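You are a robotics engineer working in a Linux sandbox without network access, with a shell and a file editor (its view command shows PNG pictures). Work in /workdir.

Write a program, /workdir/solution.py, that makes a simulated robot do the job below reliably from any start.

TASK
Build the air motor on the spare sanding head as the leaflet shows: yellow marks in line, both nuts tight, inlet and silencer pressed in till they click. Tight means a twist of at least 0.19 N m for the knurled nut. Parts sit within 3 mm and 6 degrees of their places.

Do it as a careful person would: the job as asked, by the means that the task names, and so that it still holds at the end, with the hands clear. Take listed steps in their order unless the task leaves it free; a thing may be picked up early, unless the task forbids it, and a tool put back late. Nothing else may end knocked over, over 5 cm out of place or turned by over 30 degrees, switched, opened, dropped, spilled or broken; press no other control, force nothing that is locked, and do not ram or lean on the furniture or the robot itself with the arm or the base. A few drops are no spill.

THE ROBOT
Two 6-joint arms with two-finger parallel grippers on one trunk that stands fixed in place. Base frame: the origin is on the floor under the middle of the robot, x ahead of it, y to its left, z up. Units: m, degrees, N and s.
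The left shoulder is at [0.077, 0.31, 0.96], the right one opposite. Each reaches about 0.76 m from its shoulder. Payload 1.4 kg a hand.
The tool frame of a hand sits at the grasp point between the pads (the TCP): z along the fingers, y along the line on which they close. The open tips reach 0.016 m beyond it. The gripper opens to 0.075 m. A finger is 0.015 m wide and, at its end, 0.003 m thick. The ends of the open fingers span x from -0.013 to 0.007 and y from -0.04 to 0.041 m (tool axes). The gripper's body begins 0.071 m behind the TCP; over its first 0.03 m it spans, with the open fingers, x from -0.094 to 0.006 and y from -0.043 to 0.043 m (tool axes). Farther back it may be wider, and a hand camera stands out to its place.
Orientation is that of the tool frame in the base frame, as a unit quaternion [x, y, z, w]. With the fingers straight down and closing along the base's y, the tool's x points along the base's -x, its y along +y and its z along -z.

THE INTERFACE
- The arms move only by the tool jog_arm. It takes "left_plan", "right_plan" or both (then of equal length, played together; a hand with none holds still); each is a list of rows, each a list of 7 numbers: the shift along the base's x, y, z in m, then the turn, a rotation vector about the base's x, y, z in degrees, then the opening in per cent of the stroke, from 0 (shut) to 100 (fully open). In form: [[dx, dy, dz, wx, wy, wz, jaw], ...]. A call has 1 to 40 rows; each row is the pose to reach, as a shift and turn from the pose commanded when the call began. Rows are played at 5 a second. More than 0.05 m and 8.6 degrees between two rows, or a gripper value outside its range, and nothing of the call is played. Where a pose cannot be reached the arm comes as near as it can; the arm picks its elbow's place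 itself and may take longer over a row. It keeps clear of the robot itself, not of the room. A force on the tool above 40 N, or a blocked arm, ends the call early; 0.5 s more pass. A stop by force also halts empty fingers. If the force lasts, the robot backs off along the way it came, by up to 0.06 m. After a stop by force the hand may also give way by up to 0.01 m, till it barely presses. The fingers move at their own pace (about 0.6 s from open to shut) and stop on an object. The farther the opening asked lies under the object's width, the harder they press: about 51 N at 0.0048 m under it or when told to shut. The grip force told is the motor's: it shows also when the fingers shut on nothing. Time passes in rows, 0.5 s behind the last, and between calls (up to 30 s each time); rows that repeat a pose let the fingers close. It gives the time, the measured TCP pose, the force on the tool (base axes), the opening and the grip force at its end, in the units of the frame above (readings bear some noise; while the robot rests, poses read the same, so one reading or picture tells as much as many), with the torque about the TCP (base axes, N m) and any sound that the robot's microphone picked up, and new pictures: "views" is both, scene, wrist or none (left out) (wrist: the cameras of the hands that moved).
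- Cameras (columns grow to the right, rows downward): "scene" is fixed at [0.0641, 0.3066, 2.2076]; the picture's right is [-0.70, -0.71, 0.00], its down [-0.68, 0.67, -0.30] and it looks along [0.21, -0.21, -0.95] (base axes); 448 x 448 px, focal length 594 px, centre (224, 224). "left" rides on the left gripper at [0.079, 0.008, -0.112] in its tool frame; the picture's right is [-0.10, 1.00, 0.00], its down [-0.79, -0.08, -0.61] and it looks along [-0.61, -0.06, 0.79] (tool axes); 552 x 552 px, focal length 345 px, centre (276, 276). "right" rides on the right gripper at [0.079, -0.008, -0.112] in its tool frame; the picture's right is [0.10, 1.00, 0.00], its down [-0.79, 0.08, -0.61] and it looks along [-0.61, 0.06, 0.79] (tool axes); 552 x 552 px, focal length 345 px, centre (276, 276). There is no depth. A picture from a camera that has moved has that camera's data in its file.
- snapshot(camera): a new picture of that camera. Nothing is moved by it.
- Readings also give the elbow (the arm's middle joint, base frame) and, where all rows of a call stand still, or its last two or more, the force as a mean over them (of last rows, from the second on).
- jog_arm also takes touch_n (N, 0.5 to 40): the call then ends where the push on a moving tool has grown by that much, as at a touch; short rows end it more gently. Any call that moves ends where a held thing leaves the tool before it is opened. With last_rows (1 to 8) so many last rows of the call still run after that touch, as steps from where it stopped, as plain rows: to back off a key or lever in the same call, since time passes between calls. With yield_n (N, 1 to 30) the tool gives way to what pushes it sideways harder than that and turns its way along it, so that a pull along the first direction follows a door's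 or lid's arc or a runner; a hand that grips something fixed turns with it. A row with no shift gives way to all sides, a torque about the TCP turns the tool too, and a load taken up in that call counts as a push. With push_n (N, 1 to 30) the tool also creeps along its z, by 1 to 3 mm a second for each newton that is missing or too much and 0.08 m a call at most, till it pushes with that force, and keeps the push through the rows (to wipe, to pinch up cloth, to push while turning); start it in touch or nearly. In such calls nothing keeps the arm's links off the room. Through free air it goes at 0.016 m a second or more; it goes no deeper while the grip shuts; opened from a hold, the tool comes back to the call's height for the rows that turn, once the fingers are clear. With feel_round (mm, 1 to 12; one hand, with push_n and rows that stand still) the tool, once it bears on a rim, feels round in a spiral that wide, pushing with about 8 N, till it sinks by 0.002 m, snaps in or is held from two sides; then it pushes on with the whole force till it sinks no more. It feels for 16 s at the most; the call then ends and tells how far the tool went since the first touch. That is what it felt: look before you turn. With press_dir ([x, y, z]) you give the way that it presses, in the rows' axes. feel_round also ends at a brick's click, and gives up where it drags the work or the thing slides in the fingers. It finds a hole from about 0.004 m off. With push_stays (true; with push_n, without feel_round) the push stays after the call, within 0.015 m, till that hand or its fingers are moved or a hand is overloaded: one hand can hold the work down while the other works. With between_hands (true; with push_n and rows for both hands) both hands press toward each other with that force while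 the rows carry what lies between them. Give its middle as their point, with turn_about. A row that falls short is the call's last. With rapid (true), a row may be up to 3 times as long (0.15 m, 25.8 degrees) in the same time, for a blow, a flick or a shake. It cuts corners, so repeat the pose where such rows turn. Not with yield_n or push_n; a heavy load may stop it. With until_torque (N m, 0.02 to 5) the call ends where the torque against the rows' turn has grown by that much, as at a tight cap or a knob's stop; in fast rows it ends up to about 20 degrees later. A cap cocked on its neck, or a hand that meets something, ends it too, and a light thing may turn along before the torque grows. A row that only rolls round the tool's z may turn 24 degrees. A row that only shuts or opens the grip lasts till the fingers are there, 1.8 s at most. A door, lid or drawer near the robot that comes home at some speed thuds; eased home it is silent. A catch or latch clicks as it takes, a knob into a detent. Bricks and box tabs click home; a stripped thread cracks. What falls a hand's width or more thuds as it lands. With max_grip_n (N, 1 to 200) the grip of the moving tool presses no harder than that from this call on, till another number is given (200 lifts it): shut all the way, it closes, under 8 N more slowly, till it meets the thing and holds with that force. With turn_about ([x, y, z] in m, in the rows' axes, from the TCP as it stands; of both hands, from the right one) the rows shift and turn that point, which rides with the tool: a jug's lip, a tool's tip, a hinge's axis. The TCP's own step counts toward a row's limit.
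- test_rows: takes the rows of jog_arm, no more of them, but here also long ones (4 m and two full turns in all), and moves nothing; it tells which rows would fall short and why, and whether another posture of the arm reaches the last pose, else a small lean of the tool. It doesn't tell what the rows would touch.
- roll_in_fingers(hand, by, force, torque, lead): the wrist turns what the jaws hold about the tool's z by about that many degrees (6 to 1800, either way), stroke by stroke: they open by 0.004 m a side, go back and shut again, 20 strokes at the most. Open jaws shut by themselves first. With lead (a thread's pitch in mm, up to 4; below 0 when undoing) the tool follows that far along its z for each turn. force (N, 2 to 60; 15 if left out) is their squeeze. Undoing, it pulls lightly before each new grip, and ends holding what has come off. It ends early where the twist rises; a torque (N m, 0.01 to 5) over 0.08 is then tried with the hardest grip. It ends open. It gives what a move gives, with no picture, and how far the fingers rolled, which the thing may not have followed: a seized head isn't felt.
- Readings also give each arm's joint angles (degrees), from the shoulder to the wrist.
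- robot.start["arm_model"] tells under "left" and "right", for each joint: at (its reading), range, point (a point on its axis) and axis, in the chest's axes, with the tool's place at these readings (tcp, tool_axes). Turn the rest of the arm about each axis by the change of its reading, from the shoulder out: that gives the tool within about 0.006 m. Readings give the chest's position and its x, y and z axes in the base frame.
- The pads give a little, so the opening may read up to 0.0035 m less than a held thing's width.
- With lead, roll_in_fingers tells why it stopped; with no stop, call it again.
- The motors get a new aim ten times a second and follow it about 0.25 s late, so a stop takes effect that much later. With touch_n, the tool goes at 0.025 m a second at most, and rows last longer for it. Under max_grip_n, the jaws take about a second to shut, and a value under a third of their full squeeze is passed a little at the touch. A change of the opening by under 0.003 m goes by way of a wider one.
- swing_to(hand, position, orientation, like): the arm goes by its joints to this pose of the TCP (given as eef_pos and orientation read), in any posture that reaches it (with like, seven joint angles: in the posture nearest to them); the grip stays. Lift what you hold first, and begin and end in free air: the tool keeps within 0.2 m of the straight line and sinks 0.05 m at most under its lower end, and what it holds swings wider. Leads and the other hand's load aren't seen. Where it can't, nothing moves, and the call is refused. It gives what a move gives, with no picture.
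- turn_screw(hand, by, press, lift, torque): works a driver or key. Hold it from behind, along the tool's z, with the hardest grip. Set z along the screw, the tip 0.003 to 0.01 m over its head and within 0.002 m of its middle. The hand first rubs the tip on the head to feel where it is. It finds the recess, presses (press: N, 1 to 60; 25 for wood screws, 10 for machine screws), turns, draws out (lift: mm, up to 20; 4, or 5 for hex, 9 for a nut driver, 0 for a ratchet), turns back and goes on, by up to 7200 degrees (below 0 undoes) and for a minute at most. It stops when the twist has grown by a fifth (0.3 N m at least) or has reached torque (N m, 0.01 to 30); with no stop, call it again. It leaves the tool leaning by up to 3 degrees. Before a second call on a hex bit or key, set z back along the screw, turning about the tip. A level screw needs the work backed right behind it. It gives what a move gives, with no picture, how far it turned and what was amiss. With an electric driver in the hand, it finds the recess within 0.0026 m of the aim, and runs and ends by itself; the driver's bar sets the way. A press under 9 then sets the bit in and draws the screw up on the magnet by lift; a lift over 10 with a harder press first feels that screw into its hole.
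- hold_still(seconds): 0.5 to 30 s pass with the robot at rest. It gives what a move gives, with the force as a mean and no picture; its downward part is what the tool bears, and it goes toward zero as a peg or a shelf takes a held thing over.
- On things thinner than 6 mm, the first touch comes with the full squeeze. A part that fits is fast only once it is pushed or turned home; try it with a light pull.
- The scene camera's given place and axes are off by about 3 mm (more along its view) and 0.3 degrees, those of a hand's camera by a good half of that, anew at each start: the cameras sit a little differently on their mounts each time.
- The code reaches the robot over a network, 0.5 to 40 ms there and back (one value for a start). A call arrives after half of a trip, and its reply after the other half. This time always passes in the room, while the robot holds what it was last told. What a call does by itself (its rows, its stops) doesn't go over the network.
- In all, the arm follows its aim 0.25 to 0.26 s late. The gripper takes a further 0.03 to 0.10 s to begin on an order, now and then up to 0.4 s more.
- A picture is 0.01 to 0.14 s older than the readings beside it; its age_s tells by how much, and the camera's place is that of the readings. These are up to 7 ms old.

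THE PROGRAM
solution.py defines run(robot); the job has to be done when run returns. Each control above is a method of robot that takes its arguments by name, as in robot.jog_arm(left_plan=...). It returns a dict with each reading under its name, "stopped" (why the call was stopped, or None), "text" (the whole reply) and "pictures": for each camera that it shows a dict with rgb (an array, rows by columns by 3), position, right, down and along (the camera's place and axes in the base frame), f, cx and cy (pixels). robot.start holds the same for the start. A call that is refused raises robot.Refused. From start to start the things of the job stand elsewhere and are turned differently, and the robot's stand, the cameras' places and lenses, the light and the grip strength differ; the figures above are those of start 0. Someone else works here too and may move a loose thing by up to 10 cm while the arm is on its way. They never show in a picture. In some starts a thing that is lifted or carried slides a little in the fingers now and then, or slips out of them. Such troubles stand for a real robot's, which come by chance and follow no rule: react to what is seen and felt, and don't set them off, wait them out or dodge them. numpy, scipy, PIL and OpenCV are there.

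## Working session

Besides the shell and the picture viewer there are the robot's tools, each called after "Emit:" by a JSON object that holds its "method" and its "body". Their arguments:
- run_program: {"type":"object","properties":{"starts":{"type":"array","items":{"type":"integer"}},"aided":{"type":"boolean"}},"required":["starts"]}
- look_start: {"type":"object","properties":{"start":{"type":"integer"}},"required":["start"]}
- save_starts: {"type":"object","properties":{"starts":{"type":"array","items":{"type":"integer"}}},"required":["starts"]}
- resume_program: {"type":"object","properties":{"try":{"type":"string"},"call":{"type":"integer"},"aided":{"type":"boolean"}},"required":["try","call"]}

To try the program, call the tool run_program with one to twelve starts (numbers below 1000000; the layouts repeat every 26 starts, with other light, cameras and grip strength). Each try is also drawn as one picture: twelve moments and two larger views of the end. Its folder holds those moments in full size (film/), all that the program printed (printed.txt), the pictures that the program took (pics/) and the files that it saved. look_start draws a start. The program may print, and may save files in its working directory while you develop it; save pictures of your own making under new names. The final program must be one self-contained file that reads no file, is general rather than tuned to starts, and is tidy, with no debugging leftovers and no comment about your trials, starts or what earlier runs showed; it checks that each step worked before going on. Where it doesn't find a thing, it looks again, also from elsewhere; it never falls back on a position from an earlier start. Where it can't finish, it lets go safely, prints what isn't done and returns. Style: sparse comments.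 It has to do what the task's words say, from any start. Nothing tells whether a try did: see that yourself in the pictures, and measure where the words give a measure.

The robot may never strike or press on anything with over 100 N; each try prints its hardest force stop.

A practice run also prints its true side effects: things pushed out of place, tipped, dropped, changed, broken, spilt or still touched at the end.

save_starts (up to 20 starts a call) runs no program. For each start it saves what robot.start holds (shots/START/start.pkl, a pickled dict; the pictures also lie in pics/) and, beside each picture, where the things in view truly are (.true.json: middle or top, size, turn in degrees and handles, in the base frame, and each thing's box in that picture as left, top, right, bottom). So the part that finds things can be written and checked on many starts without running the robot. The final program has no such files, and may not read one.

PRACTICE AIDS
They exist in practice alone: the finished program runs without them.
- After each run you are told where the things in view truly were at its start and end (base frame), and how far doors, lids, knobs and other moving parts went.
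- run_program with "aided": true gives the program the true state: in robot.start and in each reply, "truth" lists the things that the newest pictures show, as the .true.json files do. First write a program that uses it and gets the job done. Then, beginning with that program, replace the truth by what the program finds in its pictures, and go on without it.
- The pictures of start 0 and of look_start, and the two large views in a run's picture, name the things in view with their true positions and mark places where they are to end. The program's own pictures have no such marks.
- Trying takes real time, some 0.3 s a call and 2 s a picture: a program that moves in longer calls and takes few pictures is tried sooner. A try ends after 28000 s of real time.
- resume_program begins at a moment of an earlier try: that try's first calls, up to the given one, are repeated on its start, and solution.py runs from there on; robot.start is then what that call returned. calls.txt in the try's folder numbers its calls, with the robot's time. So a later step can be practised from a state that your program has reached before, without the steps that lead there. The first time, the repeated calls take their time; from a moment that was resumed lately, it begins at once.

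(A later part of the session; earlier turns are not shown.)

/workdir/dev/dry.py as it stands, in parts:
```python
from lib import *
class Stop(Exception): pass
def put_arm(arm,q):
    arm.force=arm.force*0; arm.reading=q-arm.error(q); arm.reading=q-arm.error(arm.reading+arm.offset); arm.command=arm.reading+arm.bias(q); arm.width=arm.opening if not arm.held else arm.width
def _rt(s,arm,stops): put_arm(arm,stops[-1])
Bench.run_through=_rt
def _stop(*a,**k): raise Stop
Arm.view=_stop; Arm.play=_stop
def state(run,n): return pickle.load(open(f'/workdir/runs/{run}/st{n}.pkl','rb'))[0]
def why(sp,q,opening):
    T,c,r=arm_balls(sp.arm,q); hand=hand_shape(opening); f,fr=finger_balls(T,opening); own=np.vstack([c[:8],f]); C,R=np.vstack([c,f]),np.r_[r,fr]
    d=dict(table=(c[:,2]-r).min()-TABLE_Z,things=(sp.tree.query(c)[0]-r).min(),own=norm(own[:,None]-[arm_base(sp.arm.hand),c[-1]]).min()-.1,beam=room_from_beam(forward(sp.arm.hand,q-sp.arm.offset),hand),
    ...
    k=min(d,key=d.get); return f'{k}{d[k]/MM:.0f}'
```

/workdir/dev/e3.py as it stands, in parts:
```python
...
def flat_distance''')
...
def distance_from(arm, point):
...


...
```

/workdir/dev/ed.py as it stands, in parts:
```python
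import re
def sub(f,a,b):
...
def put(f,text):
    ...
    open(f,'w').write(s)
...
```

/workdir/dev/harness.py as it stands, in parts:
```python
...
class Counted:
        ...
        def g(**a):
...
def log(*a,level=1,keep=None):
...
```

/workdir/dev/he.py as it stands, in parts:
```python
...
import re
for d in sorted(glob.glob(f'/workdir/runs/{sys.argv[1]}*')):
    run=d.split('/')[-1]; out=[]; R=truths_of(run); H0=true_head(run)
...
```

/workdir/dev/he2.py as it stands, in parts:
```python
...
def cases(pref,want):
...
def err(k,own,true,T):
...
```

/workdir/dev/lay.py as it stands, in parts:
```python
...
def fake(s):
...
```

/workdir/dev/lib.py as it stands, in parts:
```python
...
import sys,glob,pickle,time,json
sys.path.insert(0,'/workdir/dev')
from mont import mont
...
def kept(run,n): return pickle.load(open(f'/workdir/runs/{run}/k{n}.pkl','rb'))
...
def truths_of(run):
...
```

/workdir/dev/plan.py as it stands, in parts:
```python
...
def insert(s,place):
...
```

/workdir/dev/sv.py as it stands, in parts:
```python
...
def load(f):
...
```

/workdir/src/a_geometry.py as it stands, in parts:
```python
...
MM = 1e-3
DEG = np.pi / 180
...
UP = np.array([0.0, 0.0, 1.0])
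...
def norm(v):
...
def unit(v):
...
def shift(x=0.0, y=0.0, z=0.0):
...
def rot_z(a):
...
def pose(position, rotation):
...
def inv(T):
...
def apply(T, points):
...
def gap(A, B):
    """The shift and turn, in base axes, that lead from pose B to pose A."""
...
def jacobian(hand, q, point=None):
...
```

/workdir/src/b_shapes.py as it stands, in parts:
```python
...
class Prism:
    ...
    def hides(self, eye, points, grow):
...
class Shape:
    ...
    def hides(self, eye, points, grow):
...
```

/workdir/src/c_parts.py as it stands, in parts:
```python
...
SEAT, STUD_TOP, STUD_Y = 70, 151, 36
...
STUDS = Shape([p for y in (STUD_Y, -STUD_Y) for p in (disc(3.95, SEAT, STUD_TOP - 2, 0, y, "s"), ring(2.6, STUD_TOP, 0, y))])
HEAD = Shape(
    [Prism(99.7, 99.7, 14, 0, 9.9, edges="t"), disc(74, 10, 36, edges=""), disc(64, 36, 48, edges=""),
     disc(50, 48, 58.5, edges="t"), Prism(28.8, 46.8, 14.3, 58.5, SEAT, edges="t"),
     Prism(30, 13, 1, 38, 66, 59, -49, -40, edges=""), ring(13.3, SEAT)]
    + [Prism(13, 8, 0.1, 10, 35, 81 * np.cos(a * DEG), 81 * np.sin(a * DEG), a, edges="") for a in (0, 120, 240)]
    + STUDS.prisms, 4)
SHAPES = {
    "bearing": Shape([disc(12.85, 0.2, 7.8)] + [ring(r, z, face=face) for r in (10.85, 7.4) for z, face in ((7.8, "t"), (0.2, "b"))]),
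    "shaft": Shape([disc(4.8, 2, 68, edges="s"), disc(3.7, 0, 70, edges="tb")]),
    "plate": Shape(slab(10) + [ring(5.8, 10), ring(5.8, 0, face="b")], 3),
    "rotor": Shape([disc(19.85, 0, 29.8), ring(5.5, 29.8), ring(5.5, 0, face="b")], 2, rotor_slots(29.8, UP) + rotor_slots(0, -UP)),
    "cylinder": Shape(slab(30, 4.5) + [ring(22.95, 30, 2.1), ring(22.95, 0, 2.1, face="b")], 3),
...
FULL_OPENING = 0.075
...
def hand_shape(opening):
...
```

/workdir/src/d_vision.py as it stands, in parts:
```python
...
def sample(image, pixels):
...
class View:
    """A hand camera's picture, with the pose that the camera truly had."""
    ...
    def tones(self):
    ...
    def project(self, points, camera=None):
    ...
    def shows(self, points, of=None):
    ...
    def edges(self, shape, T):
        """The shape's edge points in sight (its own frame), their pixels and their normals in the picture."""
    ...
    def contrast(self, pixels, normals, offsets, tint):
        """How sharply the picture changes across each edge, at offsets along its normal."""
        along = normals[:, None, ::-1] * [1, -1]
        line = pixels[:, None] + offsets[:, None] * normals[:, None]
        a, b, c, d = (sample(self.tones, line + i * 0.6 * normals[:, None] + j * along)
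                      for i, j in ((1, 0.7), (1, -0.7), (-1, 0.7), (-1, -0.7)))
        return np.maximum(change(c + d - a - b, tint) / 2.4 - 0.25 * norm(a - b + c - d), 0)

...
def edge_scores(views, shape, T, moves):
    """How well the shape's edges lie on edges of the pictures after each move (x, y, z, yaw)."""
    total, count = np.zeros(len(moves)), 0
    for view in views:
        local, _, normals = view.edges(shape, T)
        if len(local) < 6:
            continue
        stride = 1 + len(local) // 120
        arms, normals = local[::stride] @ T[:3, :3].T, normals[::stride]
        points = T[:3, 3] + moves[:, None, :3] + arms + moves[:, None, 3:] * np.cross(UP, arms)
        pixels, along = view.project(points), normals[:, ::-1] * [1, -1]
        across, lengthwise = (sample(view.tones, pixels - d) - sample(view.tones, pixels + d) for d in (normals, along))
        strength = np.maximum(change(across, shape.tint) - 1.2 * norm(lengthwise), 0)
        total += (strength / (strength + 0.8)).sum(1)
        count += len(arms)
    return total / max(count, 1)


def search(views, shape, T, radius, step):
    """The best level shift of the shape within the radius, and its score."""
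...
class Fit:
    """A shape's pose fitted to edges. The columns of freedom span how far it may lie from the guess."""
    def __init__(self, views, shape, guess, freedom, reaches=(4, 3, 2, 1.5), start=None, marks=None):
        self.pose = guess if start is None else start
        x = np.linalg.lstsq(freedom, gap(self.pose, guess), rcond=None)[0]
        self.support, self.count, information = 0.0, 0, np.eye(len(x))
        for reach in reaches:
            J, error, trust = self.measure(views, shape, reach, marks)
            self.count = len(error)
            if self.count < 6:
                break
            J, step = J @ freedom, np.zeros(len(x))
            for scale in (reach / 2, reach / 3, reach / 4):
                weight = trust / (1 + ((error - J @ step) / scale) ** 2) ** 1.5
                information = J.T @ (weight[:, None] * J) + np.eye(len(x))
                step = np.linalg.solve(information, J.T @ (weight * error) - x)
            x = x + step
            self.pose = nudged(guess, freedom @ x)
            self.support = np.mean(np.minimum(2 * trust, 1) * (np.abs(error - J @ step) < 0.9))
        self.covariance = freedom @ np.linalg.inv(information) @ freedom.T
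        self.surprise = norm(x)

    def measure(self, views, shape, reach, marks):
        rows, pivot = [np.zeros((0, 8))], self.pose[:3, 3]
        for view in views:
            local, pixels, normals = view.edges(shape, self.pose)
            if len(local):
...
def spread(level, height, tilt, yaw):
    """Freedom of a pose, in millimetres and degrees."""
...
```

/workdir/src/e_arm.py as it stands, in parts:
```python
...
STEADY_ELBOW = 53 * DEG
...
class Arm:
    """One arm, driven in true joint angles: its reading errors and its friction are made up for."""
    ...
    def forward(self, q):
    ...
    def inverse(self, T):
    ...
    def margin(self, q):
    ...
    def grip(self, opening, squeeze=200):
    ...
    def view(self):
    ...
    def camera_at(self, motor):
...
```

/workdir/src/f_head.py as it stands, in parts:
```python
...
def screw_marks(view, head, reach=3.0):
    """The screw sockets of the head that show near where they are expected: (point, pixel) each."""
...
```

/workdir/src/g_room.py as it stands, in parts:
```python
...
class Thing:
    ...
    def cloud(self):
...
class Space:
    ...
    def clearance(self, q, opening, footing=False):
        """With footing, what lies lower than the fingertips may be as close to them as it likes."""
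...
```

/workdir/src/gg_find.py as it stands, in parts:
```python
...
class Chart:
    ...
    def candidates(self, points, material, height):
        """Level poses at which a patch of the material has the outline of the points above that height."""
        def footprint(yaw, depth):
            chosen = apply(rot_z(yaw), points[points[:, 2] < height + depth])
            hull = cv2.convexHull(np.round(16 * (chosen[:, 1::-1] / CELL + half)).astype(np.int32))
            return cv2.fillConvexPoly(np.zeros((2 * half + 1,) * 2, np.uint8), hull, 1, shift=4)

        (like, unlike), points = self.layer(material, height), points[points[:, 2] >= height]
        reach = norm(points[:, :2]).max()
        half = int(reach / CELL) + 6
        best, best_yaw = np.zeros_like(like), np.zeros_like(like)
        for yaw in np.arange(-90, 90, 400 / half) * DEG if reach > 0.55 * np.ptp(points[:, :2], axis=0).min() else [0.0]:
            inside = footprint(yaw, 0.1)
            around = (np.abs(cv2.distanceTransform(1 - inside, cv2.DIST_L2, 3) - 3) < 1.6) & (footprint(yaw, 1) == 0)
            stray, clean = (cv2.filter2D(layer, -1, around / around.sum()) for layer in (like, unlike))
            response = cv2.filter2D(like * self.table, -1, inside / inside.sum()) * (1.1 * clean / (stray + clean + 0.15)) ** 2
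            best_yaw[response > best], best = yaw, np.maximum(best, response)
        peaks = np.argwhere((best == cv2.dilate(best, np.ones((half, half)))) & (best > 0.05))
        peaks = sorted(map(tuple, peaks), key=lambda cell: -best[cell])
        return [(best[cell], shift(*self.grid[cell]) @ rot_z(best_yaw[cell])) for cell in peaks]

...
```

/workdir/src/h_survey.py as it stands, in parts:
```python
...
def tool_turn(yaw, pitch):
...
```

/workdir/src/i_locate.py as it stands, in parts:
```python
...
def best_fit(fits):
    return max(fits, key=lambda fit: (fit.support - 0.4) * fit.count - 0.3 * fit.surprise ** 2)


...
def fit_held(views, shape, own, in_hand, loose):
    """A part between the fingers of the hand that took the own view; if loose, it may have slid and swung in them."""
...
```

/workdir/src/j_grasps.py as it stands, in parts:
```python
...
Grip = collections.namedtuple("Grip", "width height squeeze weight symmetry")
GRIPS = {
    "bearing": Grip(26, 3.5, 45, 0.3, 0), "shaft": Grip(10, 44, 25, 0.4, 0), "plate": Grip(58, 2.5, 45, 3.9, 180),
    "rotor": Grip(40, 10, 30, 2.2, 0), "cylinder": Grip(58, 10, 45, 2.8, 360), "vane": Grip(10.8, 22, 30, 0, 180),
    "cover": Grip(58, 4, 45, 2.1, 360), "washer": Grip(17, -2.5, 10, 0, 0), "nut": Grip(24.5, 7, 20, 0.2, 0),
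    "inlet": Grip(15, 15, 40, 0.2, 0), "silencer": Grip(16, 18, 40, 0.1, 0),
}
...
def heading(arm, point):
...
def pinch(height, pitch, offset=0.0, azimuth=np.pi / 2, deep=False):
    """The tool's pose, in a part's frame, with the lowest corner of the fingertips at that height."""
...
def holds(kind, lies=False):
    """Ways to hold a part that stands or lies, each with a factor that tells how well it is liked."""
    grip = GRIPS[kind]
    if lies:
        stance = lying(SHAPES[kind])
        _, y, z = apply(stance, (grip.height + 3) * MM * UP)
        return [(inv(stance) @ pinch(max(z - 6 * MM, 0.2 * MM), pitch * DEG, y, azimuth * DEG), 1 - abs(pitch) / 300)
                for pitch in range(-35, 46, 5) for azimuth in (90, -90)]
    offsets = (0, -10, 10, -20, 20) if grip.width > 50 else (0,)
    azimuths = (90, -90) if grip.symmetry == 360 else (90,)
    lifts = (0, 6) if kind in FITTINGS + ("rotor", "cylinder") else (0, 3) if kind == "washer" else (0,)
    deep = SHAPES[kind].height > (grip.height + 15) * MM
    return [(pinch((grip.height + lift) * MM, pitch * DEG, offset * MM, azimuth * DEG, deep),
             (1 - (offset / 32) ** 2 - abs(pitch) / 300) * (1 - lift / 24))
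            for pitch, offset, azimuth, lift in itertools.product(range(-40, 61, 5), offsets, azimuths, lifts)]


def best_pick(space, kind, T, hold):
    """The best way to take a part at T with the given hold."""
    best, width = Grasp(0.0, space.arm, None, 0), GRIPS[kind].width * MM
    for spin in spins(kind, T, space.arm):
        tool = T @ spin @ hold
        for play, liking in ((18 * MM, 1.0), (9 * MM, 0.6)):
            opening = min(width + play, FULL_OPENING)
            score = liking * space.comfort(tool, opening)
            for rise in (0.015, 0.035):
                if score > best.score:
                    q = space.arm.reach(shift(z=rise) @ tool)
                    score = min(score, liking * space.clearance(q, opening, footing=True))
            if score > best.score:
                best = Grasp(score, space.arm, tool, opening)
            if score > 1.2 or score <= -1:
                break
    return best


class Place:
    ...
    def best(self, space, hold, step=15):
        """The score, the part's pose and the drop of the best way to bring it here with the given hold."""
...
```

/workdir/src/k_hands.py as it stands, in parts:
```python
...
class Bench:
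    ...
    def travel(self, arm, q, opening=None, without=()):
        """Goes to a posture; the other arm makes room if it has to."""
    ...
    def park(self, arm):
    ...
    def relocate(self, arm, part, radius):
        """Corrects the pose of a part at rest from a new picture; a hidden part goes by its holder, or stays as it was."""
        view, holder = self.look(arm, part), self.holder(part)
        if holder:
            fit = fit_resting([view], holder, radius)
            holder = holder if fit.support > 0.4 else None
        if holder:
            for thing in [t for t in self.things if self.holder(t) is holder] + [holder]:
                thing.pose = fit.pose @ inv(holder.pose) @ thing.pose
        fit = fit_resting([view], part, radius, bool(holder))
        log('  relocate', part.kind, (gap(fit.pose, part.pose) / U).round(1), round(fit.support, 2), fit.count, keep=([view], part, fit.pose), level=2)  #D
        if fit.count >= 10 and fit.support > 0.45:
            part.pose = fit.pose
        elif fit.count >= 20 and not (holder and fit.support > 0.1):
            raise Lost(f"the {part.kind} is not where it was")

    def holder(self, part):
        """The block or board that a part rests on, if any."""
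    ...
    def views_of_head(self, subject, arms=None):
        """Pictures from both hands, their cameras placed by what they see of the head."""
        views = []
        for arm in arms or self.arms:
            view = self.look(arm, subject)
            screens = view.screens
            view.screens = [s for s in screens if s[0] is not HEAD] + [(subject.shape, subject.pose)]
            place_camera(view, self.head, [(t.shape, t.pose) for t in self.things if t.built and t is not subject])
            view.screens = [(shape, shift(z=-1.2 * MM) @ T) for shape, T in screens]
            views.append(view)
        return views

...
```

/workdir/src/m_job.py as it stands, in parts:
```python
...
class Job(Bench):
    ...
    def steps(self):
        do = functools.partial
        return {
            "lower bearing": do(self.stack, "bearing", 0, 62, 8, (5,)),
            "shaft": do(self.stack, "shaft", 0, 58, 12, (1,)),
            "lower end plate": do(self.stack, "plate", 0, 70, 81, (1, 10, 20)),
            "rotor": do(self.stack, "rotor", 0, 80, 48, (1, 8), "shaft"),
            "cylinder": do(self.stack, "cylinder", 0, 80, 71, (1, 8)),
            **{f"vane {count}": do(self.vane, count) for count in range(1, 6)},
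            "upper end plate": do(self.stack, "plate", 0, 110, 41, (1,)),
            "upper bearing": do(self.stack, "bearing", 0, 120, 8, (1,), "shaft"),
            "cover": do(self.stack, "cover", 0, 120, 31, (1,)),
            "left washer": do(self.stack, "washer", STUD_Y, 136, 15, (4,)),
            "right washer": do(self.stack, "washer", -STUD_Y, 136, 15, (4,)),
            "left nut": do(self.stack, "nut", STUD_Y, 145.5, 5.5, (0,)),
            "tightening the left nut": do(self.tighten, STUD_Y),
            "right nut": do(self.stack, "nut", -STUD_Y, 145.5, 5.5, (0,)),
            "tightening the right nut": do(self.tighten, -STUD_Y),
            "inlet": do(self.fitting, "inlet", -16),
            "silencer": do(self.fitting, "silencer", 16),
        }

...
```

```bash
cd /workdir/dev; cat plan.py | head -50; cat > /tmp/e.py <<'EOF'
import sys; sys.path.insert(0,'/workdir/dev')
from ed import *
sub('gg','shift(*self.grid[cell]) @ rot_z(best_yaw[cell])','shift(*self.grid[cell]) @ rot_z(float(best_yaw[cell]))')
sub('k','''            for thing in [t for t in self.things if self.holder(t) is holder] + [holder]:
                thing.pose = fit.pose @ inv(holder.pose) @ thing.pose
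''','''            for thing in [t for t in self.things if self.holder(t) is holder]:
                thing.pose = fit.pose @ inv(holder.pose) @ thing.pose
            holder.pose = fit.pose
''')
put('i','''
def place_camera(view, head):
    """Corrects a view's camera by the head in it."""
    arm, fits = view.arm, []
    J = jacobian(arm.hand, arm.q, apply(arm.into_base, head[:3, 3]))
    for reach, slack in ((4, 0.8), (10, 3)):
        marks, start = screw_marks(view, head, 4), head
        if len(marks) < 2 or fits:
            start = search([view], HEAD, head, reach * MM, reach / 10 * MM)[0]
            marks = screw_marks(view, start, 3)
        freedom = np.hstack([J * 0.12 * DEG, slack * spread(1, 1, 0.06, 0.06)])
        fits.append(Fit([view], HEAD, head, freedom, (5, 3, 2, 1.5), start, marks))
        if fits[-1].support > 0.7:
            break
    fit = max(fits, key=lambda fit: fit.support + 0.05 * (fit is fits[0]))
    log('   camera', arm.hand[0], (gap(fit.pose @ shift(z=.12), head @ shift(z=.12)) / U).round(1), round(fit.support, 2), fit.count, len(marks), level=2)  #D
    if fit.support > 0.4:
        view.camera = head @ inv(fit.pose) @ view.camera
''')
sub('k','place_camera(view, self.head, [(t.shape, t.pose) for t in self.things if t.built and t is not subject])','place_camera(view, self.head)')
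put('d','''
def change(difference, inner, tint):
    """How strong an edge is; the edge of a tinted thing counts only if that tint lies inside it."""
    if tint is None:
        return norm(difference)
    warm = np.clip((2 * np.log(inner[..., 0] / inner[..., 1]) - 0.02) / 0.12, 0, 1)
    return warm * np.sqrt(norm(difference) * np.maximum(2 * difference @ tint, 0))
''')
sub('d','''        return np.maximum(change(c + d - a - b, tint) / 2.4''','''        inner = sample(self.tones, line - 1.5 * normals[:, None])
        return np.maximum(change(c + d - a - b, inner, tint) / 2.4''')
sub('d','change(across, shape.tint)','change(across, sample(view.tones, pixels - 1.2 * normals), shape.tint)')
EOF
python3 /tmp/e.py; cat > /tmp/t.py <<'EOF'
import sys; sys.path.insert(0,'/workdir/dev')
from he2 import *
import lib
lib.log=lambda *a,**k:print(*a)
for n in (138,205,518):
    views,kind,T0,T,ih,H=kept('035_start80',n); v=views[1]; v.camera=v.arm.camera_at(v.motor); v.screens=[s for s in v.screens if s[0] is not HEAD]+[(SHAPES[kind],T)]; place_camera(v,H)
A=[];prev={}
for run,n,s,k,own,true in cases('035','vane'):
    views,kind,T0,T,ih,H=k
    f=fit_held(views,SHAPES[kind],own,ih[0],True); a,b=err(k,own,true,T),err(k,own,true,f.pose); A.append([norm(a),norm(b),s,f.support])
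    if max(norm(a),norm(b))>3: print(run[9:],n,a.round(1),b.round(1),round(f.support,2),round(np.sqrt(np.linalg.eigvalsh(f.covariance[:3,:3])[-1])/MM,2))
    else: prev[run,n]=np.sqrt(np.linalg.eigvalsh(f.covariance[:3,:3])[-1])/MM
print(np.median(A,0),np.percentile(list(prev.values()),[50,90,100]))
EOF
python3 /tmp/t.py
```

```text
"dry planning of all steps on true layouts"
from lay import *
import dry, lib
from dry import put_arm
OUT=[]
def lg(*a,level=1,keep=None):
    if a[0] in('RAKE','DETOUR','ASIDE') or a[0]=='FETCH' and a[4]<.75: OUT.append(' '.join(' '.join(str(x).split()) for x in (a if V else a[:2]+a[3:5]*(a[0]=='FETCH'))).replace('0.','.'))
lib.log=lg; V=os.environ.get('V')
def pick(s,part,g): g.arm.held=part; g.arm.in_hand=inv(g.tool)@part.pose
def put_down(s,arm,place): arm.held.pose=place.best(s.space(arm),inv(arm.in_hand),5)[1]; arm.held=None
TR=[]
def travel(s,*a,**k): raise dry.Stop
_r=Job.rake
def rake(s,arm,part):
    try: _r(s,arm,part)
    except dry.Stop: part.pose=s.expect; TR.append(Thing(part.kind,part.pose))
def insert(s,place):
    arm=s.fetch(place); p=arm.held; p.pose=place.pose; p.built=True; arm.held=None
    if p.kind=='rotor': p.pose=p.pose@rot_z(-88*DEG)
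    if p.kind=='vane':
        for t in s.built('rotor')+s.built('vane'): t.pose=place.onward[0]@t.pose
    raise dry.Stop
Job.pick,Job.put_down,Job.rake,Job.travel,Job.insert=pick,put_down,rake,travel,insert
def run_plan(J):
    OUT.clear(); TR.clear()
    for i,st in enumerate(J.steps()):
        try: st()
        except dry.Stop: pass
        except Failure as e: OUT.append(f'FAIL {i} {e}'); break
    return ('\n   ' if V else '; ').join(OUT)
if __name__=='__main__':
    ims=[]
    for s in [int(x) for x in sys.argv[1:]] or range(26):
        t=time.time(); r=run_plan(fake(s)); print(s,round(time.time()-t),r,flush=True); ims.append(topview(fake(s),TR,400))
    mont(ims,'/workdir/view/a.png',3)
   camera r [7.9 0.4 0.7 0.1 0.1 0. ] 0.96 112 3
   camera r [ 4.2  0.3  0.2  0.1 -0.4 -0.1] 0.97 93 2
   camera r [8.6 0.6 1.1 0.  0.  0. ] 0.97 107 3
42 211 [-3.4  0.2  0.1] [-5.1  0.2  0.6] 0.54 1.18
42 215 [-3.  -0.1  0.4] [-4.1 -0.1  0.7] 0.61 2.52
42 219 [-4.3 -0.5  0.6] [-5.  -0.5  0.8] 0.59 3.36
42 223 [-5.2 -0.4  0.8] [-5.2 -0.4  0.9] 0.58 2.61
42 227 [-4.1 -0.5  0.7] [-5.8 -0.5  1.2] 0.55 3.47
42 231 [-5.1 -0.6  0.8] [-5.7 -0.6  0.9] 0.6 2.5
42 235 [-6.  -0.6  0.7] [-5.9 -0.6  0.9] 0.57 2.56
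42 239 [-5.4  0.   1.1] [ 0.3 -0.  -0.6] 0.76 0.4
42 269 [-4.8 -0.3  1.4] [-3.9 -0.3  1.1] 0.59 1.43
42 273 [-8.5 -0.3  1.9] [-4.9 -0.3  1.1] 0.7 2.45
42 277 [-8.4 -0.   1.8] [-3.4 -0.1  0.5] 0.86 0.88
77 292 [-6.4 -1.3  2.4] [-6.4 -1.3  2.4] 0.69 1.4
80 231 [-5.9 -0.3  0.7] [-0.3 -0.3 -1.4] 0.77 0.63
80 322 [-4.1 -0.3 -3. ] [-3.  -0.3  0.6] 0.8 2.23
80 413 [-3.7 -0.1 -0.3] [-1.7 -0.1 -0.8] 0.6 3.79
[1.01223478 0.97792057 0.8        0.79915388] [0.99301351 1.34861346 1.90118246]
```

```bash
cd /workdir/dev; sed -i 's/enumerate(J.steps())/enumerate(J.steps().values())/' plan.py; cat > /tmp/t.py <<'EOF'
import sys; sys.path.insert(0,'/workdir/dev')
from he2 import *
import lib
views,kind,T0,T,ih,H=kept('035_start77',292); own=views[0]
_b=best_fit
def bf(fs):
    fs=list(fs)
    for f in fs: print((gap(f.pose,T)/U).round(1),round(f.support,2),f.count,round(f.surprise,1))
    return _b(fs)
lib.best_fit=bf
f=fit_held(views,SHAPES[kind],own,ih[0],True)
EOF
python3 /tmp/t.py; ./lg 035_start77 278 300 2 | grep -v land | cut -c1-100
```

```text
[-6.7 -0.4  1.  -0.3  3.3 -0.1] 0.56 77 0.8
[ 0. -0.  0. -0. -0.  0.] 0.69 65 1.7
[-7.1 -0.5  1.  -0.5  4.1 -0.1] 0.56 76 0.7
[-7.1 -0.5  1.1 -0.5  4.1 -0.1] 0.56 76 0.7
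[ 0.1  0.  -0.   0.  -0.1 -0. ] 0.69 65 1.7
278 inspect [0 0 2.8 -.1 0 .2] .38 30
280 mate [.3 -.7 0 .1 0 8.7] .74 291
280 rotor -10 [.02 .03 .98 .99 0] [.01 0 .02 .02 .06]
280 STEP 7 413 None
280 FETCH vane [.555 .323 .745] left 1.38 pitch 45
282 relocate vane [1.3 .6 0 .1 .9 -1.] .94 37
284 relocate vane [.7 .1 0 -.6 .5 .3] .67 40
284 pick miss [2.7 .5 1.7] [-.2 0 .2]
286 relocate vane [.3 0 0 0 .1 .1] .71 40
286 pick miss [-.7 1.1 .4] [.3 -.7 .3]
287 width 9.5 28.1
292 held [-3.5 0 4.7 .1 -4.4 .1] .69 65
292 mate [.2 .3 .1 0 0 6.7] .54 341
292 engage [-4.4 1.3 -7.6 -.4 4.4 6.8]
296 held [4.1 .2 -5.8 0 2. -.3] .75 95
296 mate [0 0 -.1 .2 -.2 -8.3] .62 286
296 engage [6.8 .4 .6 .4 -2.3 -8.5]
300 held [.1 0 -.1 .6 -.5 .2] .73 59
300 mate [-.3 .1 -.1 .1 0 4.] .75 275
300 engage [1.7 -.9 7.7 -.3 -.1 4.5]
300 turn rotor -82 -84
```

```bash
cd /workdir/dev; cat > /tmp/e.py <<'EOF'
import sys; sys.path.insert(0,'/workdir/dev')
from ed import *
put('d','''
def change(difference, inner, tint):
    """How strong an edge is; the edge of a tinted thing counts only if that tint lies inside it."""
    return norm(difference) if tint is None else redness(inner) * np.sqrt(norm(difference) * np.maximum(2 * difference @ tint, 0))
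''')
sub('d','''def change(''','''def redness(tones):
    return np.clip((2 * np.log(tones[..., 0] / tones[..., 1]) - 0.02) / 0.12, 0, 1)


def change(''')
sub('d','''        self.surprise = norm(x)
''','''        self.surprise = norm(x)
        self.merit = (self.support - 0.4) * self.count - 0.3 * self.surprise ** 2
        axis = apply(self.pose, np.outer(np.linspace(0.05, 0.95, 12), shape.height * UP))
        for view in views if shape.tint is not None else ():
            self.merit += (2 * redness(sample(view.tones, view.project(axis[None]))[0]) - 1) @ view.shows(axis, shape)
''')
sub('i','(fit.support - 0.4) * fit.count - 0.3 * fit.surprise ** 2','fit.merit')
put('k','''
    def watch(self, arm, point, postures, part, slope=0.6, elsewhere=False):
        """Brings the other hand's camera to where it sees the point from the side while the arm works there."""
        eye = arm.other
        space, tool = self.space(eye, [part], postures), arm.forward(postures[0])
        sight, present = (unit(point - apply(T, a.mount[:3, 3])) for T, a in ((tool, arm), (eye.tool, eye)))
        screens = [(hand_shape(GRIPS[part.kind].width * MM), inv(tool)), (STUDS, inv(self.head))]
        screens += [(t.shape, inv(t.pose)) for t in self.things if t.built and t.cloud[:, 2].max() > point[2] + 4 * MM]
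        small = part.kind in ("vane", "washer")

        def merit(camera):
            ray, distance = unit(point - camera[:3, 3]), norm(point - camera[:3, 3])
            across = unit(np.cross(UP, ray)) * (7 if small else 10)
            heights = (4,) if part.kind == "washer" else (2, 9, 16)
            probes = point + MM * np.array([a * across + z * UP for a in (-1, -0.6, -0.25, 0, 0.25, 0.6, 1) for z in heights])
            hidden = np.any([shape.hides(apply(into, camera[:3, 3]), apply(into, probes), 0) for shape, into in screens], axis=0)
            backed = STUDS.hides(apply(inv(self.head), point + ray), apply(inv(self.head), probes), 0)
            return (1.5 * min(norm(np.cross(ray, sight)), 0.85) - (3 if small else 1.5) * hidden.mean() - 0.4 * backed.mean()
                    - 0.9 * abs(ray[2] + slope) - 3 * distance - 2 * norm(ray - camera[:3, 2]) ** 2
                    - 5 * elsewhere * max(0.2 - abs(np.cross(ray, present)[2]), 0))

        found, towards = [], heading(eye, point)
        for yaw, pitch, distance, aim in itertools.product(range(-78, 79, 6), (-8, 4, 14, 24, 34), (0.21, 0.24, 0.28, 0.33), (0, 0.2)):
            R = tool_turn(towards + yaw * DEG, pitch * DEG)
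            T = shift(*(point - apply(R @ eye.mount, distance * np.array([0, -aim, 1])))) @ R
            q = eye.inverse(T)
            if eye.margin(q) > 0:
                found.append((merit(T @ eye.mount) - 3 * max(STEADY_ELBOW - q[2], 0), q))
        found.append((merit(eye.tool @ eye.mount) + (0.12 if eye.opening == FULL_OPENING else -9), eye.q))
        for _, q in sorted(found, key=lambda f: -f[0]):
            if space.clearance(q, FULL_OPENING) > 2:
                if np.abs(q - eye.q).max() > 0:
                    self.travel(eye, q, FULL_OPENING)
                return
''')
# washer holds
sub('j','"washer": Grip(17, -2.5, 10, 0, 0)','"washer": Grip(17, -6, 18, 0, 0)')
sub('j','''    offsets = (0, -10, 10, -20, 20) if''','''    if kind == "washer":
        return [(pinch(height * MM, pitch * DEG), liking * (1 - abs(pitch) / 300 - max(pitch - 15, 0) / 70))
                for pitch in range(-40, 46, 5) for height, liking in ((grip.height, 1), (-3, 0.6), (0.5, 0.45))]
    offsets = (0, -10, 10, -20, 20) if''')
sub('j',' else (0, 3) if kind == "washer" else (0,)',' else (0,)')
sub('j','''            for rise in (0.015, 0.035):
                if score > best.score:
                    q = space.arm.reach(shift(z=rise) @ tool)
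                    score = min(score, liking * space.clearance(q, opening, footing=True))
''','''            for rise in (0.015, 0.035):
                if score > best.score:
                    q = space.arm.reach(shift(z=rise) @ tool)
                    score = min(score, liking * space.clearance(q, opening, footing=True))
            if score > best.score and kind == "washer":
                score = min(score, 1.5 * space.clearance(space.arm.inverse(tool), width - 2 * MM, footing=True))
''')
sub('m','"washer", STUD_Y, 136, 15, (4,)','"washer", STUD_Y, 136, 15, (8,)')
sub('m','"washer", -STUD_Y, 136, 15, (4,)','"washer", -STUD_Y, 136, 15, (8,)')
EOF
python3 /tmp/e.py; cat > /tmp/t.py <<'EOF'
import sys; sys.path.insert(0,'/workdir/dev')
from he2 import *
A=[];prev={}
for run,n,s,k,own,true in cases('035','vane'):
    views,kind,T0,T,ih,H=k
    f=fit_held(views,SHAPES[kind],own,ih[0],True); a,b=err(k,own,true,T),err(k,own,true,f.pose); A.append([norm(a),norm(b),s,f.support])
    if norm(b)>3 and '42' not in run: print(run[9:],n,a.round(1),b.round(1),round(f.support,2),round(np.sqrt(np.linalg.eigvalsh(f.covariance[:3,:3])[-1])/MM,2))
print(np.median(A,0))
EOF
python3 /tmp/t.py; cat > eye.py <<'EOF'
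"eye.py RUN step...: dry insert from checkpoints; how well the other camera sees the held part"
from dry import *
import lib
def pick(s,part,g): g.arm.held=part; g.arm.in_hand=inv(g.tool)@part.pose; g.arm.opening=0; g.arm.width=GRIPS[part.kind].width*MM; put_arm(g.arm,g.arm.reach(shift(z=.04)@g.tool)); s.g=g
def put_down(s,arm,place): arm.held.pose=place.best(s.space(arm),inv(arm.in_hand),5)[1]; arm.held=None; s.park(arm)
def land(arm,goal,rise=0): put_arm(arm,arm.reach(goal)); raise Stop
Job.pick=pick; Arm.land=land; Job.put_down=put_down
def one(d):
    o=[]
    for k in map(int,sys.argv[2:]):
        f=glob.glob(f'{d}/ck{k}_*')
        if not f: continue
        J=pickle.load(open(f[0],'rb'))[0]
        try: list(J.steps().values())[k](); continue
        except Stop: pass
        except Failure as e: o.append(str(e)); continue
        arm=[a for a in J.arms if a.held]
        if not arm: continue
        arm=arm[0]; eye=arm.other; p=arm.held; p.pose=arm.tool@arm.in_hand
        v=View(dict(rgb=None,f=345,cx=276,cy=276),eye.tool@eye.mount,eye.mount,.075); v.screens=screens(v,p,J.things)+[(hand_shape(arm.width),arm.tool)]
        n=len(v.edges(p.shape,p.pose)[0]); v.screens=[]; m=len(v.edges(p.shape,p.pose)[0])
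        a,b=(unit(p.middle-apply(x.tool,x.mount[:3,3])) for x in (arm,eye))
        o.append(f"{k}:{arm.hand[0]}{J.g.score:.1f} p{np.arcsin(-arm.tool[2,0])/DEG:.0f} h{(apply(arm.tool,hand_shape(.02).corners)[:,2].min()-p.pose[2,3])/MM:.0f} vis{n/max(m,1):.1f} ang{np.arcsin(norm(np.cross(a,b)))/DEG:.0f} |")
    return d[-2:],*o
if __name__=='__main__':
    import multiprocessing as mp
    for r in mp.Pool(2).map(one,sorted(glob.glob(f'/workdir/runs/{sys.argv[1]}*'))): print(*r)
EOF
time python3 eye.py 035 5 6 13 14
```

```text
80 322 [-4.1 -0.3 -3. ] [-3.  -0.3  0.6] 0.8 2.23
[1.01223478 0.98631819 0.8        0.79411765]
42 5:l1.2 p50 h22 vis0.6 ang85 | 6:l1.4 p45 h22 vis0.6 ang87 |
48 5:l1.7 p40 h22 vis0.6 ang71 | 6:l1.6 p40 h22 vis0.7 ang58 | 13:r1.0 p40 h-6 vis0.3 ang63 | 14:r1.3 p35 h-6 vis0.3 ang50 |
53 5:l1.8 p25 h22 vis0.6 ang66 | 6:l1.8 p20 h22 vis0.7 ang59 | 13:r1.4 p30 h-6 vis0.4 ang64 | 14:r1.7 p20 h-6 vis0.3 ang63 |
56 5:l1.7 p45 h22 vis0.7 ang63 | 6:l1.7 p45 h22 vis0.7 ang53 | 13:r1.1 p40 h-6 vis0.3 ang63 |
58 5:l1.8 p30 h22 vis0.7 ang63 | 6:l1.7 p40 h22 vis0.7 ang78 | 13:r1.8 p-20 h-6 vis0.0 ang75 | 14:r1.9 p-5 h-6 vis0.0 ang89 |
66 5:l1.8 p40 h22 vis0.7 ang78 | 6:l1.8 p40 h22 vis0.7 ang59 | 13:r0.9 p45 h-6 vis0.4 ang55 |
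70 5:l1.8 p30 h22 vis0.7 ang61 | 6:l1.8 p30 h22 vis0.7 ang52 | 13:r1.4 p-10 h-6 vis0.0 ang83 | 14:r1.2 p-10 h-3 vis0.4 ang85 |
73 5:l1.2 p50 h22 vis0.4 ang68 | 6:l1.1 p50 h22 vis0.4 ang72 | 13:r1.7 p25 h-6 vis0.3 ang59 | 14:r1.8 p20 h-6 vis0.4 ang52 |
75 5:l1.8 p35 h22 vis0.7 ang79 | 6:l1.8 p40 h22 vis0.7 ang67 | 13:r1.7 p20 h-6 vis0.3 ang53 | 14:r1.9 p15 h-6 vis0.4 ang55 |
76 5:l1.8 p35 h22 vis0.5 ang74 | 6:l1.8 p30 h22 vis0.7 ang52 | 13:l1.5 p25 h-6 vis0.3 ang58 |
77 5:l1.7 p45 h22 vis0.6 ang86 | 6:l1.7 p45 h22 vis0.7 ang63 | 13:r1.5 p25 h-6 vis0.3 ang57 | 14:r1.5 p-10 h-6 vis0.8 ang82 |
80 5:l1.2 p50 h22 vis0.3 ang72 | 6:l1.4 p45 h22 vis0.7 ang55 | 13:r1.1 p40 h-6 vis0.2 ang81 | 14:r1.3 p35 h-6 vis0.3 ang47 |
real	0m27.478s
user	0m49.695s
sys	0m0.204s
```

```bash
cd /workdir/dev; cat > mv.py <<'EOF'
"mv.py run kind [from]: true moves of things of a kind"
from lib import *
R=truths_of(sys.argv[1]); seen=[]; c=0
for n in R:
    for t in R[n]:
        if t[0]==sys.argv[2] and all(norm(np.array(t[1])-s)>.0035 for s in seen):
            seen.append(np.array(t[1]))
            if n>=int(sys.argv[3]) and c<int((sys.argv+[9])[4]): print(n,t[1:],end='; '); c+=1
print()
EOF
./st 035_start80 19 | grep -v camera | head -24; python3 mv.py 035_start80 inlet 0; ./st 035_start58 15 | grep -v camera | head -24; python3 mv.py 035_start58 nut 0; ./st 035_start58 17 | grep -v camera | head -24; ./st 035_start70 15 | grep -v camera | head -8; python3 mv.py 035_start70 nut 0 4
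```

```text
889 STEP 19 1727 None
889 FETCH inlet [.673 -.094 .74] right .31 pitch 45
891 relocate inlet [6.8 -3.7 2.3 0 0 0] .46 38
893 relocate inlet [.4 -1.5 -.1 0 0 0] .38 21
893 TROUBLE the inlet is not where it was
930 STOCK missing [] []
930 FETCH inlet [.674 -.094 .74] right .28 pitch 45
932 relocate inlet [.7 1.4 -.3 0 0 0] .82 33
934 relocate inlet [0 0 0 0 0 0] .0 15
934 pick miss [-.5 2.7 -2.7] [.1 .4 0]
936 relocate inlet [0 0 0 0 0 0] .0 1
936 pick miss [-5.8 -.3 -9.3] [-.3 1.2 .1]
937 pick miss [.3 .9 -1.3] [-.1 .7 .3]
938 width .3 .1
940 TROUBLE the fingers missed the inlet
976 STOCK missing [] [('inlet', .73, 90)]
976 TROUBLE no grasp takes the inlet to its place
1010 STOCK missing [] [('inlet', .73, 90)]
1010 TROUBLE no grasp takes the inlet to its place
1044 STOCK missing [] [('inlet', .73, 90)]
1044 TROUBLE no grasp takes the inlet to its place
1078 STOCK missing [] [('inlet', .75, 90)]
1078 TROUBLE no grasp takes the inlet to its place
1078 Traceback (most recent call last):
4 ([0.675, -0.093, 0.762], [0.74, 0.784], 104.0); 938 ([0.656, -0.046, 0.747], [0.738, 0.757], -35.0); 939 ([0.663, -0.05, 0.748], [0.737, 0.758], 145.0); 
507 STEP 15 914 None
507 FETCH nut [.394 -.188 .74] right 1.87 pitch 25
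509 relocate nut [3.6 -2.1 -1.7 0 0 0] .39 84
509 TROUBLE the nut is not where it was
547 STOCK missing [] [('nut', .73, 0)]
547 FETCH nut [.394 -.188 .74] right 1.87 pitch 25
549 relocate nut [1.6 1.9 -.1 0 0 0] .44 84
549 TROUBLE the nut is not where it was
585 STOCK missing [] [('nut', .75, 0)]
585 FETCH nut [.394 -.188 .74] right 1.87 pitch 25
587 relocate nut [1.7 -4. -.9 0 0 0] .42 83
587 TROUBLE the nut is not where it was
623 STOCK missing [] [('nut', .74, 90)]
623 FETCH nut [.248 -.184 .74] left 1.84 pitch 30
625 relocate nut [-.2 -.7 1. .3 0 0] .89 88
627 relocate nut [.5 .2 .3 .3 0 0] .86 91
627 pick miss [1.5 .3 .8] [.1 .2 .1]
628 width 24.2 18.4
634 held [.3 -.2 -.4 .2 1.4 -.1] .8 128
634 engage [.7 -2.8 -5.9 -1.1 -1.4 0]
638 held [.1 0 0 0 1.5 0] .82 127
638 engage [0 0 5.5 -1.1 -1.3 0]
643 inspect [0 0 0 1.2 1.1 -.1] .86 180
643 STEP 16 1165 None
1 ([0.242, -0.184, 0.749], [0.74, 0.758], 7.0); 4 ([0.391, -0.194, 0.751], [0.736, 0.766], -155.0); 629 ([0.24, -0.182, 0.786], [0.777, 0.795], 7.0); 631 ([0.442, -0.015, 0.918], [0.909, 0.927], 48.0); 632 ([0.439, -0.013, 0.905], [0.896, 0.915], 48.0); 636 ([0.44, -0.016, 0.894], [0.885, 0.903], 49.0); 681 ([0.44, -0.016, 0.89], [0.881, 0.899], 15.0); 748 ([0.44, -0.016, 0.886], [0.877, 0.896], 36.0); 
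752 STEP 17 1361 None
752 FETCH nut [.404 -.184 .752] right 1.83 pitch 20
754 relocate nut [1.9 .7 .9 0 0 -1.8] .45 85
754 TROUBLE the nut is not where it was
790 STOCK missing [] [('nut', .77, 0)]
790 FETCH nut [.392 -.186 .74] right 1.9 pitch 0
792 relocate nut [3.3 -.8 .6 0 0 0] .43 79
792 TROUBLE the nut is not where it was
828 STOCK missing [] [('nut', .7, 90)]
828 FETCH nut [.405 -.185 .752] right 1.83 pitch 20
830 relocate nut [1.5 .5 .8 0 0 -1.9] .39 85
830 TROUBLE the nut is not where it was
866 STOCK missing [] [('nut', .73, 0)]
866 FETCH nut [.394 -.188 .74] right 1.9 pitch 0
868 relocate nut [-.7 2.7 .5 0 0 0] .53 78
870 relocate nut [-.2 .1 .3 0 0 0] .4 78
870 TROUBLE the nut is not where it was
906 STOCK missing [] [('nut', .72, 90)]
906 DETOUR nut [.386 -.195 .752] [.41 -.23] True right 1.43
908 relocate nut [.5 1.8 -.4 0 0 -3.6] .49 79
910 relocate nut [.3 .6 .3 0 0 -2.] .39 80
910 TROUBLE the nut is not where it was
946 STOCK missing [] [('nut', .76, 0)]
946 FETCH nut [.394 -.188 .74] right 1.9 pitch 0
555 STEP 15 1081 None
555 FETCH nut [.341 -.212 .74] right 1.89 pitch 15
557 relocate nut [-.2 .2 0 0 0 0] .0 79
557 TROUBLE the nut is not where it was
595 STOCK missing [] []
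595 FETCH nut [.487 -.377 .74] right 1.9 pitch 15
597 relocate nut [.6 -.5 1.9 0 .1 0] .84 79
599 relocate nut [0 0 .1 0 .1 0] .81 84
1 ([0.486, -0.38, 0.749], [0.74, 0.758], 160.0); 4 ([0.34, -0.213, 0.749], [0.74, 0.758], 66.0); 556 ([0.258, -0.208, 0.749], [0.74, 0.758], 66.0); 603 ([0.484, -0.381, 0.788], [0.779, 0.798], 160.0); 
```

```bash
cd /workdir/dev; python3 show.py 035_start58 509 754 792 910 035_start80 891 893 932 934 pad=2.5 size=250; ./st 035_start53 17 | head -5; python3 mv.py 035_start53 nut 0 3; python3 - <<'EOF'
import os; os.environ['BG']='1'
from lay import *
for s in range(26):
    J=fake(s); o=[]
    for t in J.things:
        if t.kind in('inlet','silencer','nut'):
            d=min(distance_from(a,t.middle) for a in J.arms)
            if d>.56 or flat_distance(t.pose,J.head)<.155: o.append(f"{t.kind}{t.pose[:3,3].round(3)} d{d:.2f} h{((t.pose-J.head)[:2,3]/MM).round()}")
    if o: print(s,*o)
EOF
```

```text
822 STEP 17 1558 None
822 TROUBLE there is no room to draw the nut nearer
858 STOCK missing [] []
858 TROUBLE there is no room to draw the nut nearer
892 STOCK missing [] []
1 ([0.318, -0.21, 0.749], [0.74, 0.758], 152.0); 8 ([0.534, 0.009, 0.759], [0.75, 0.768], -23.0); 679 ([0.317, -0.21, 0.788], [0.779, 0.797], 152.0); 
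0 inlet[ 0.614 -0.196  0.74 ] d0.56 h[ 124. -194.] silencer[ 0.64  -0.389  0.74 ] d0.59 h[ 150. -387.]
1 nut[0.534 0.009 0.75 ] d0.56 h[ 94. -39.]
2 inlet[ 0.675 -0.093  0.74 ] d0.65 h[135. -41.]
4 nut[ 0.742 -0.328  0.74 ] d0.68 h[ 203. -327.]
6 nut[ 0.392 -0.194  0.736] d0.35 h[ -48. -142.]
7 nut[ 0.616 -0.373  0.74 ] d0.56 h[ 126. -372.]
9 inlet[ 0.685 -0.328  0.74 ] d0.63 h[ 195. -326.]
10 nut[ 0.445 -0.095  0.74 ] d0.44 h[   5. -143.]
11 silencer[ 0.501 -0.15   0.74 ] d0.47 h[111. -48.]
12 inlet[ 0.525 -0.144  0.74 ] d0.49 h[135. -42.]
16 inlet[ 0.606 -0.127  0.74 ] d0.57 h[  86. -127.] silencer[ 0.674 -0.404  0.738] d0.62 h[ 154. -404.]
19 silencer[ 0.635 -0.255  0.74 ] d0.58 h[ 195. -305.]
20 inlet[ 0.429 -0.232  0.74 ] d0.38 h[ -41. -132.]
24 nut[ 0.5   -0.054  0.74 ] d0.50 h[  10. -154.] silencer[ 0.623 -0.088  0.74 ] d0.60 h[ 133. -188.]
25 nut[ 0.79  -0.403  0.74 ] d0.74 h[ 300. -353.]
```

View /workdir/view/a.png

```text
The path /workdir/view/a.png does not exist. Please provide a valid path.
```

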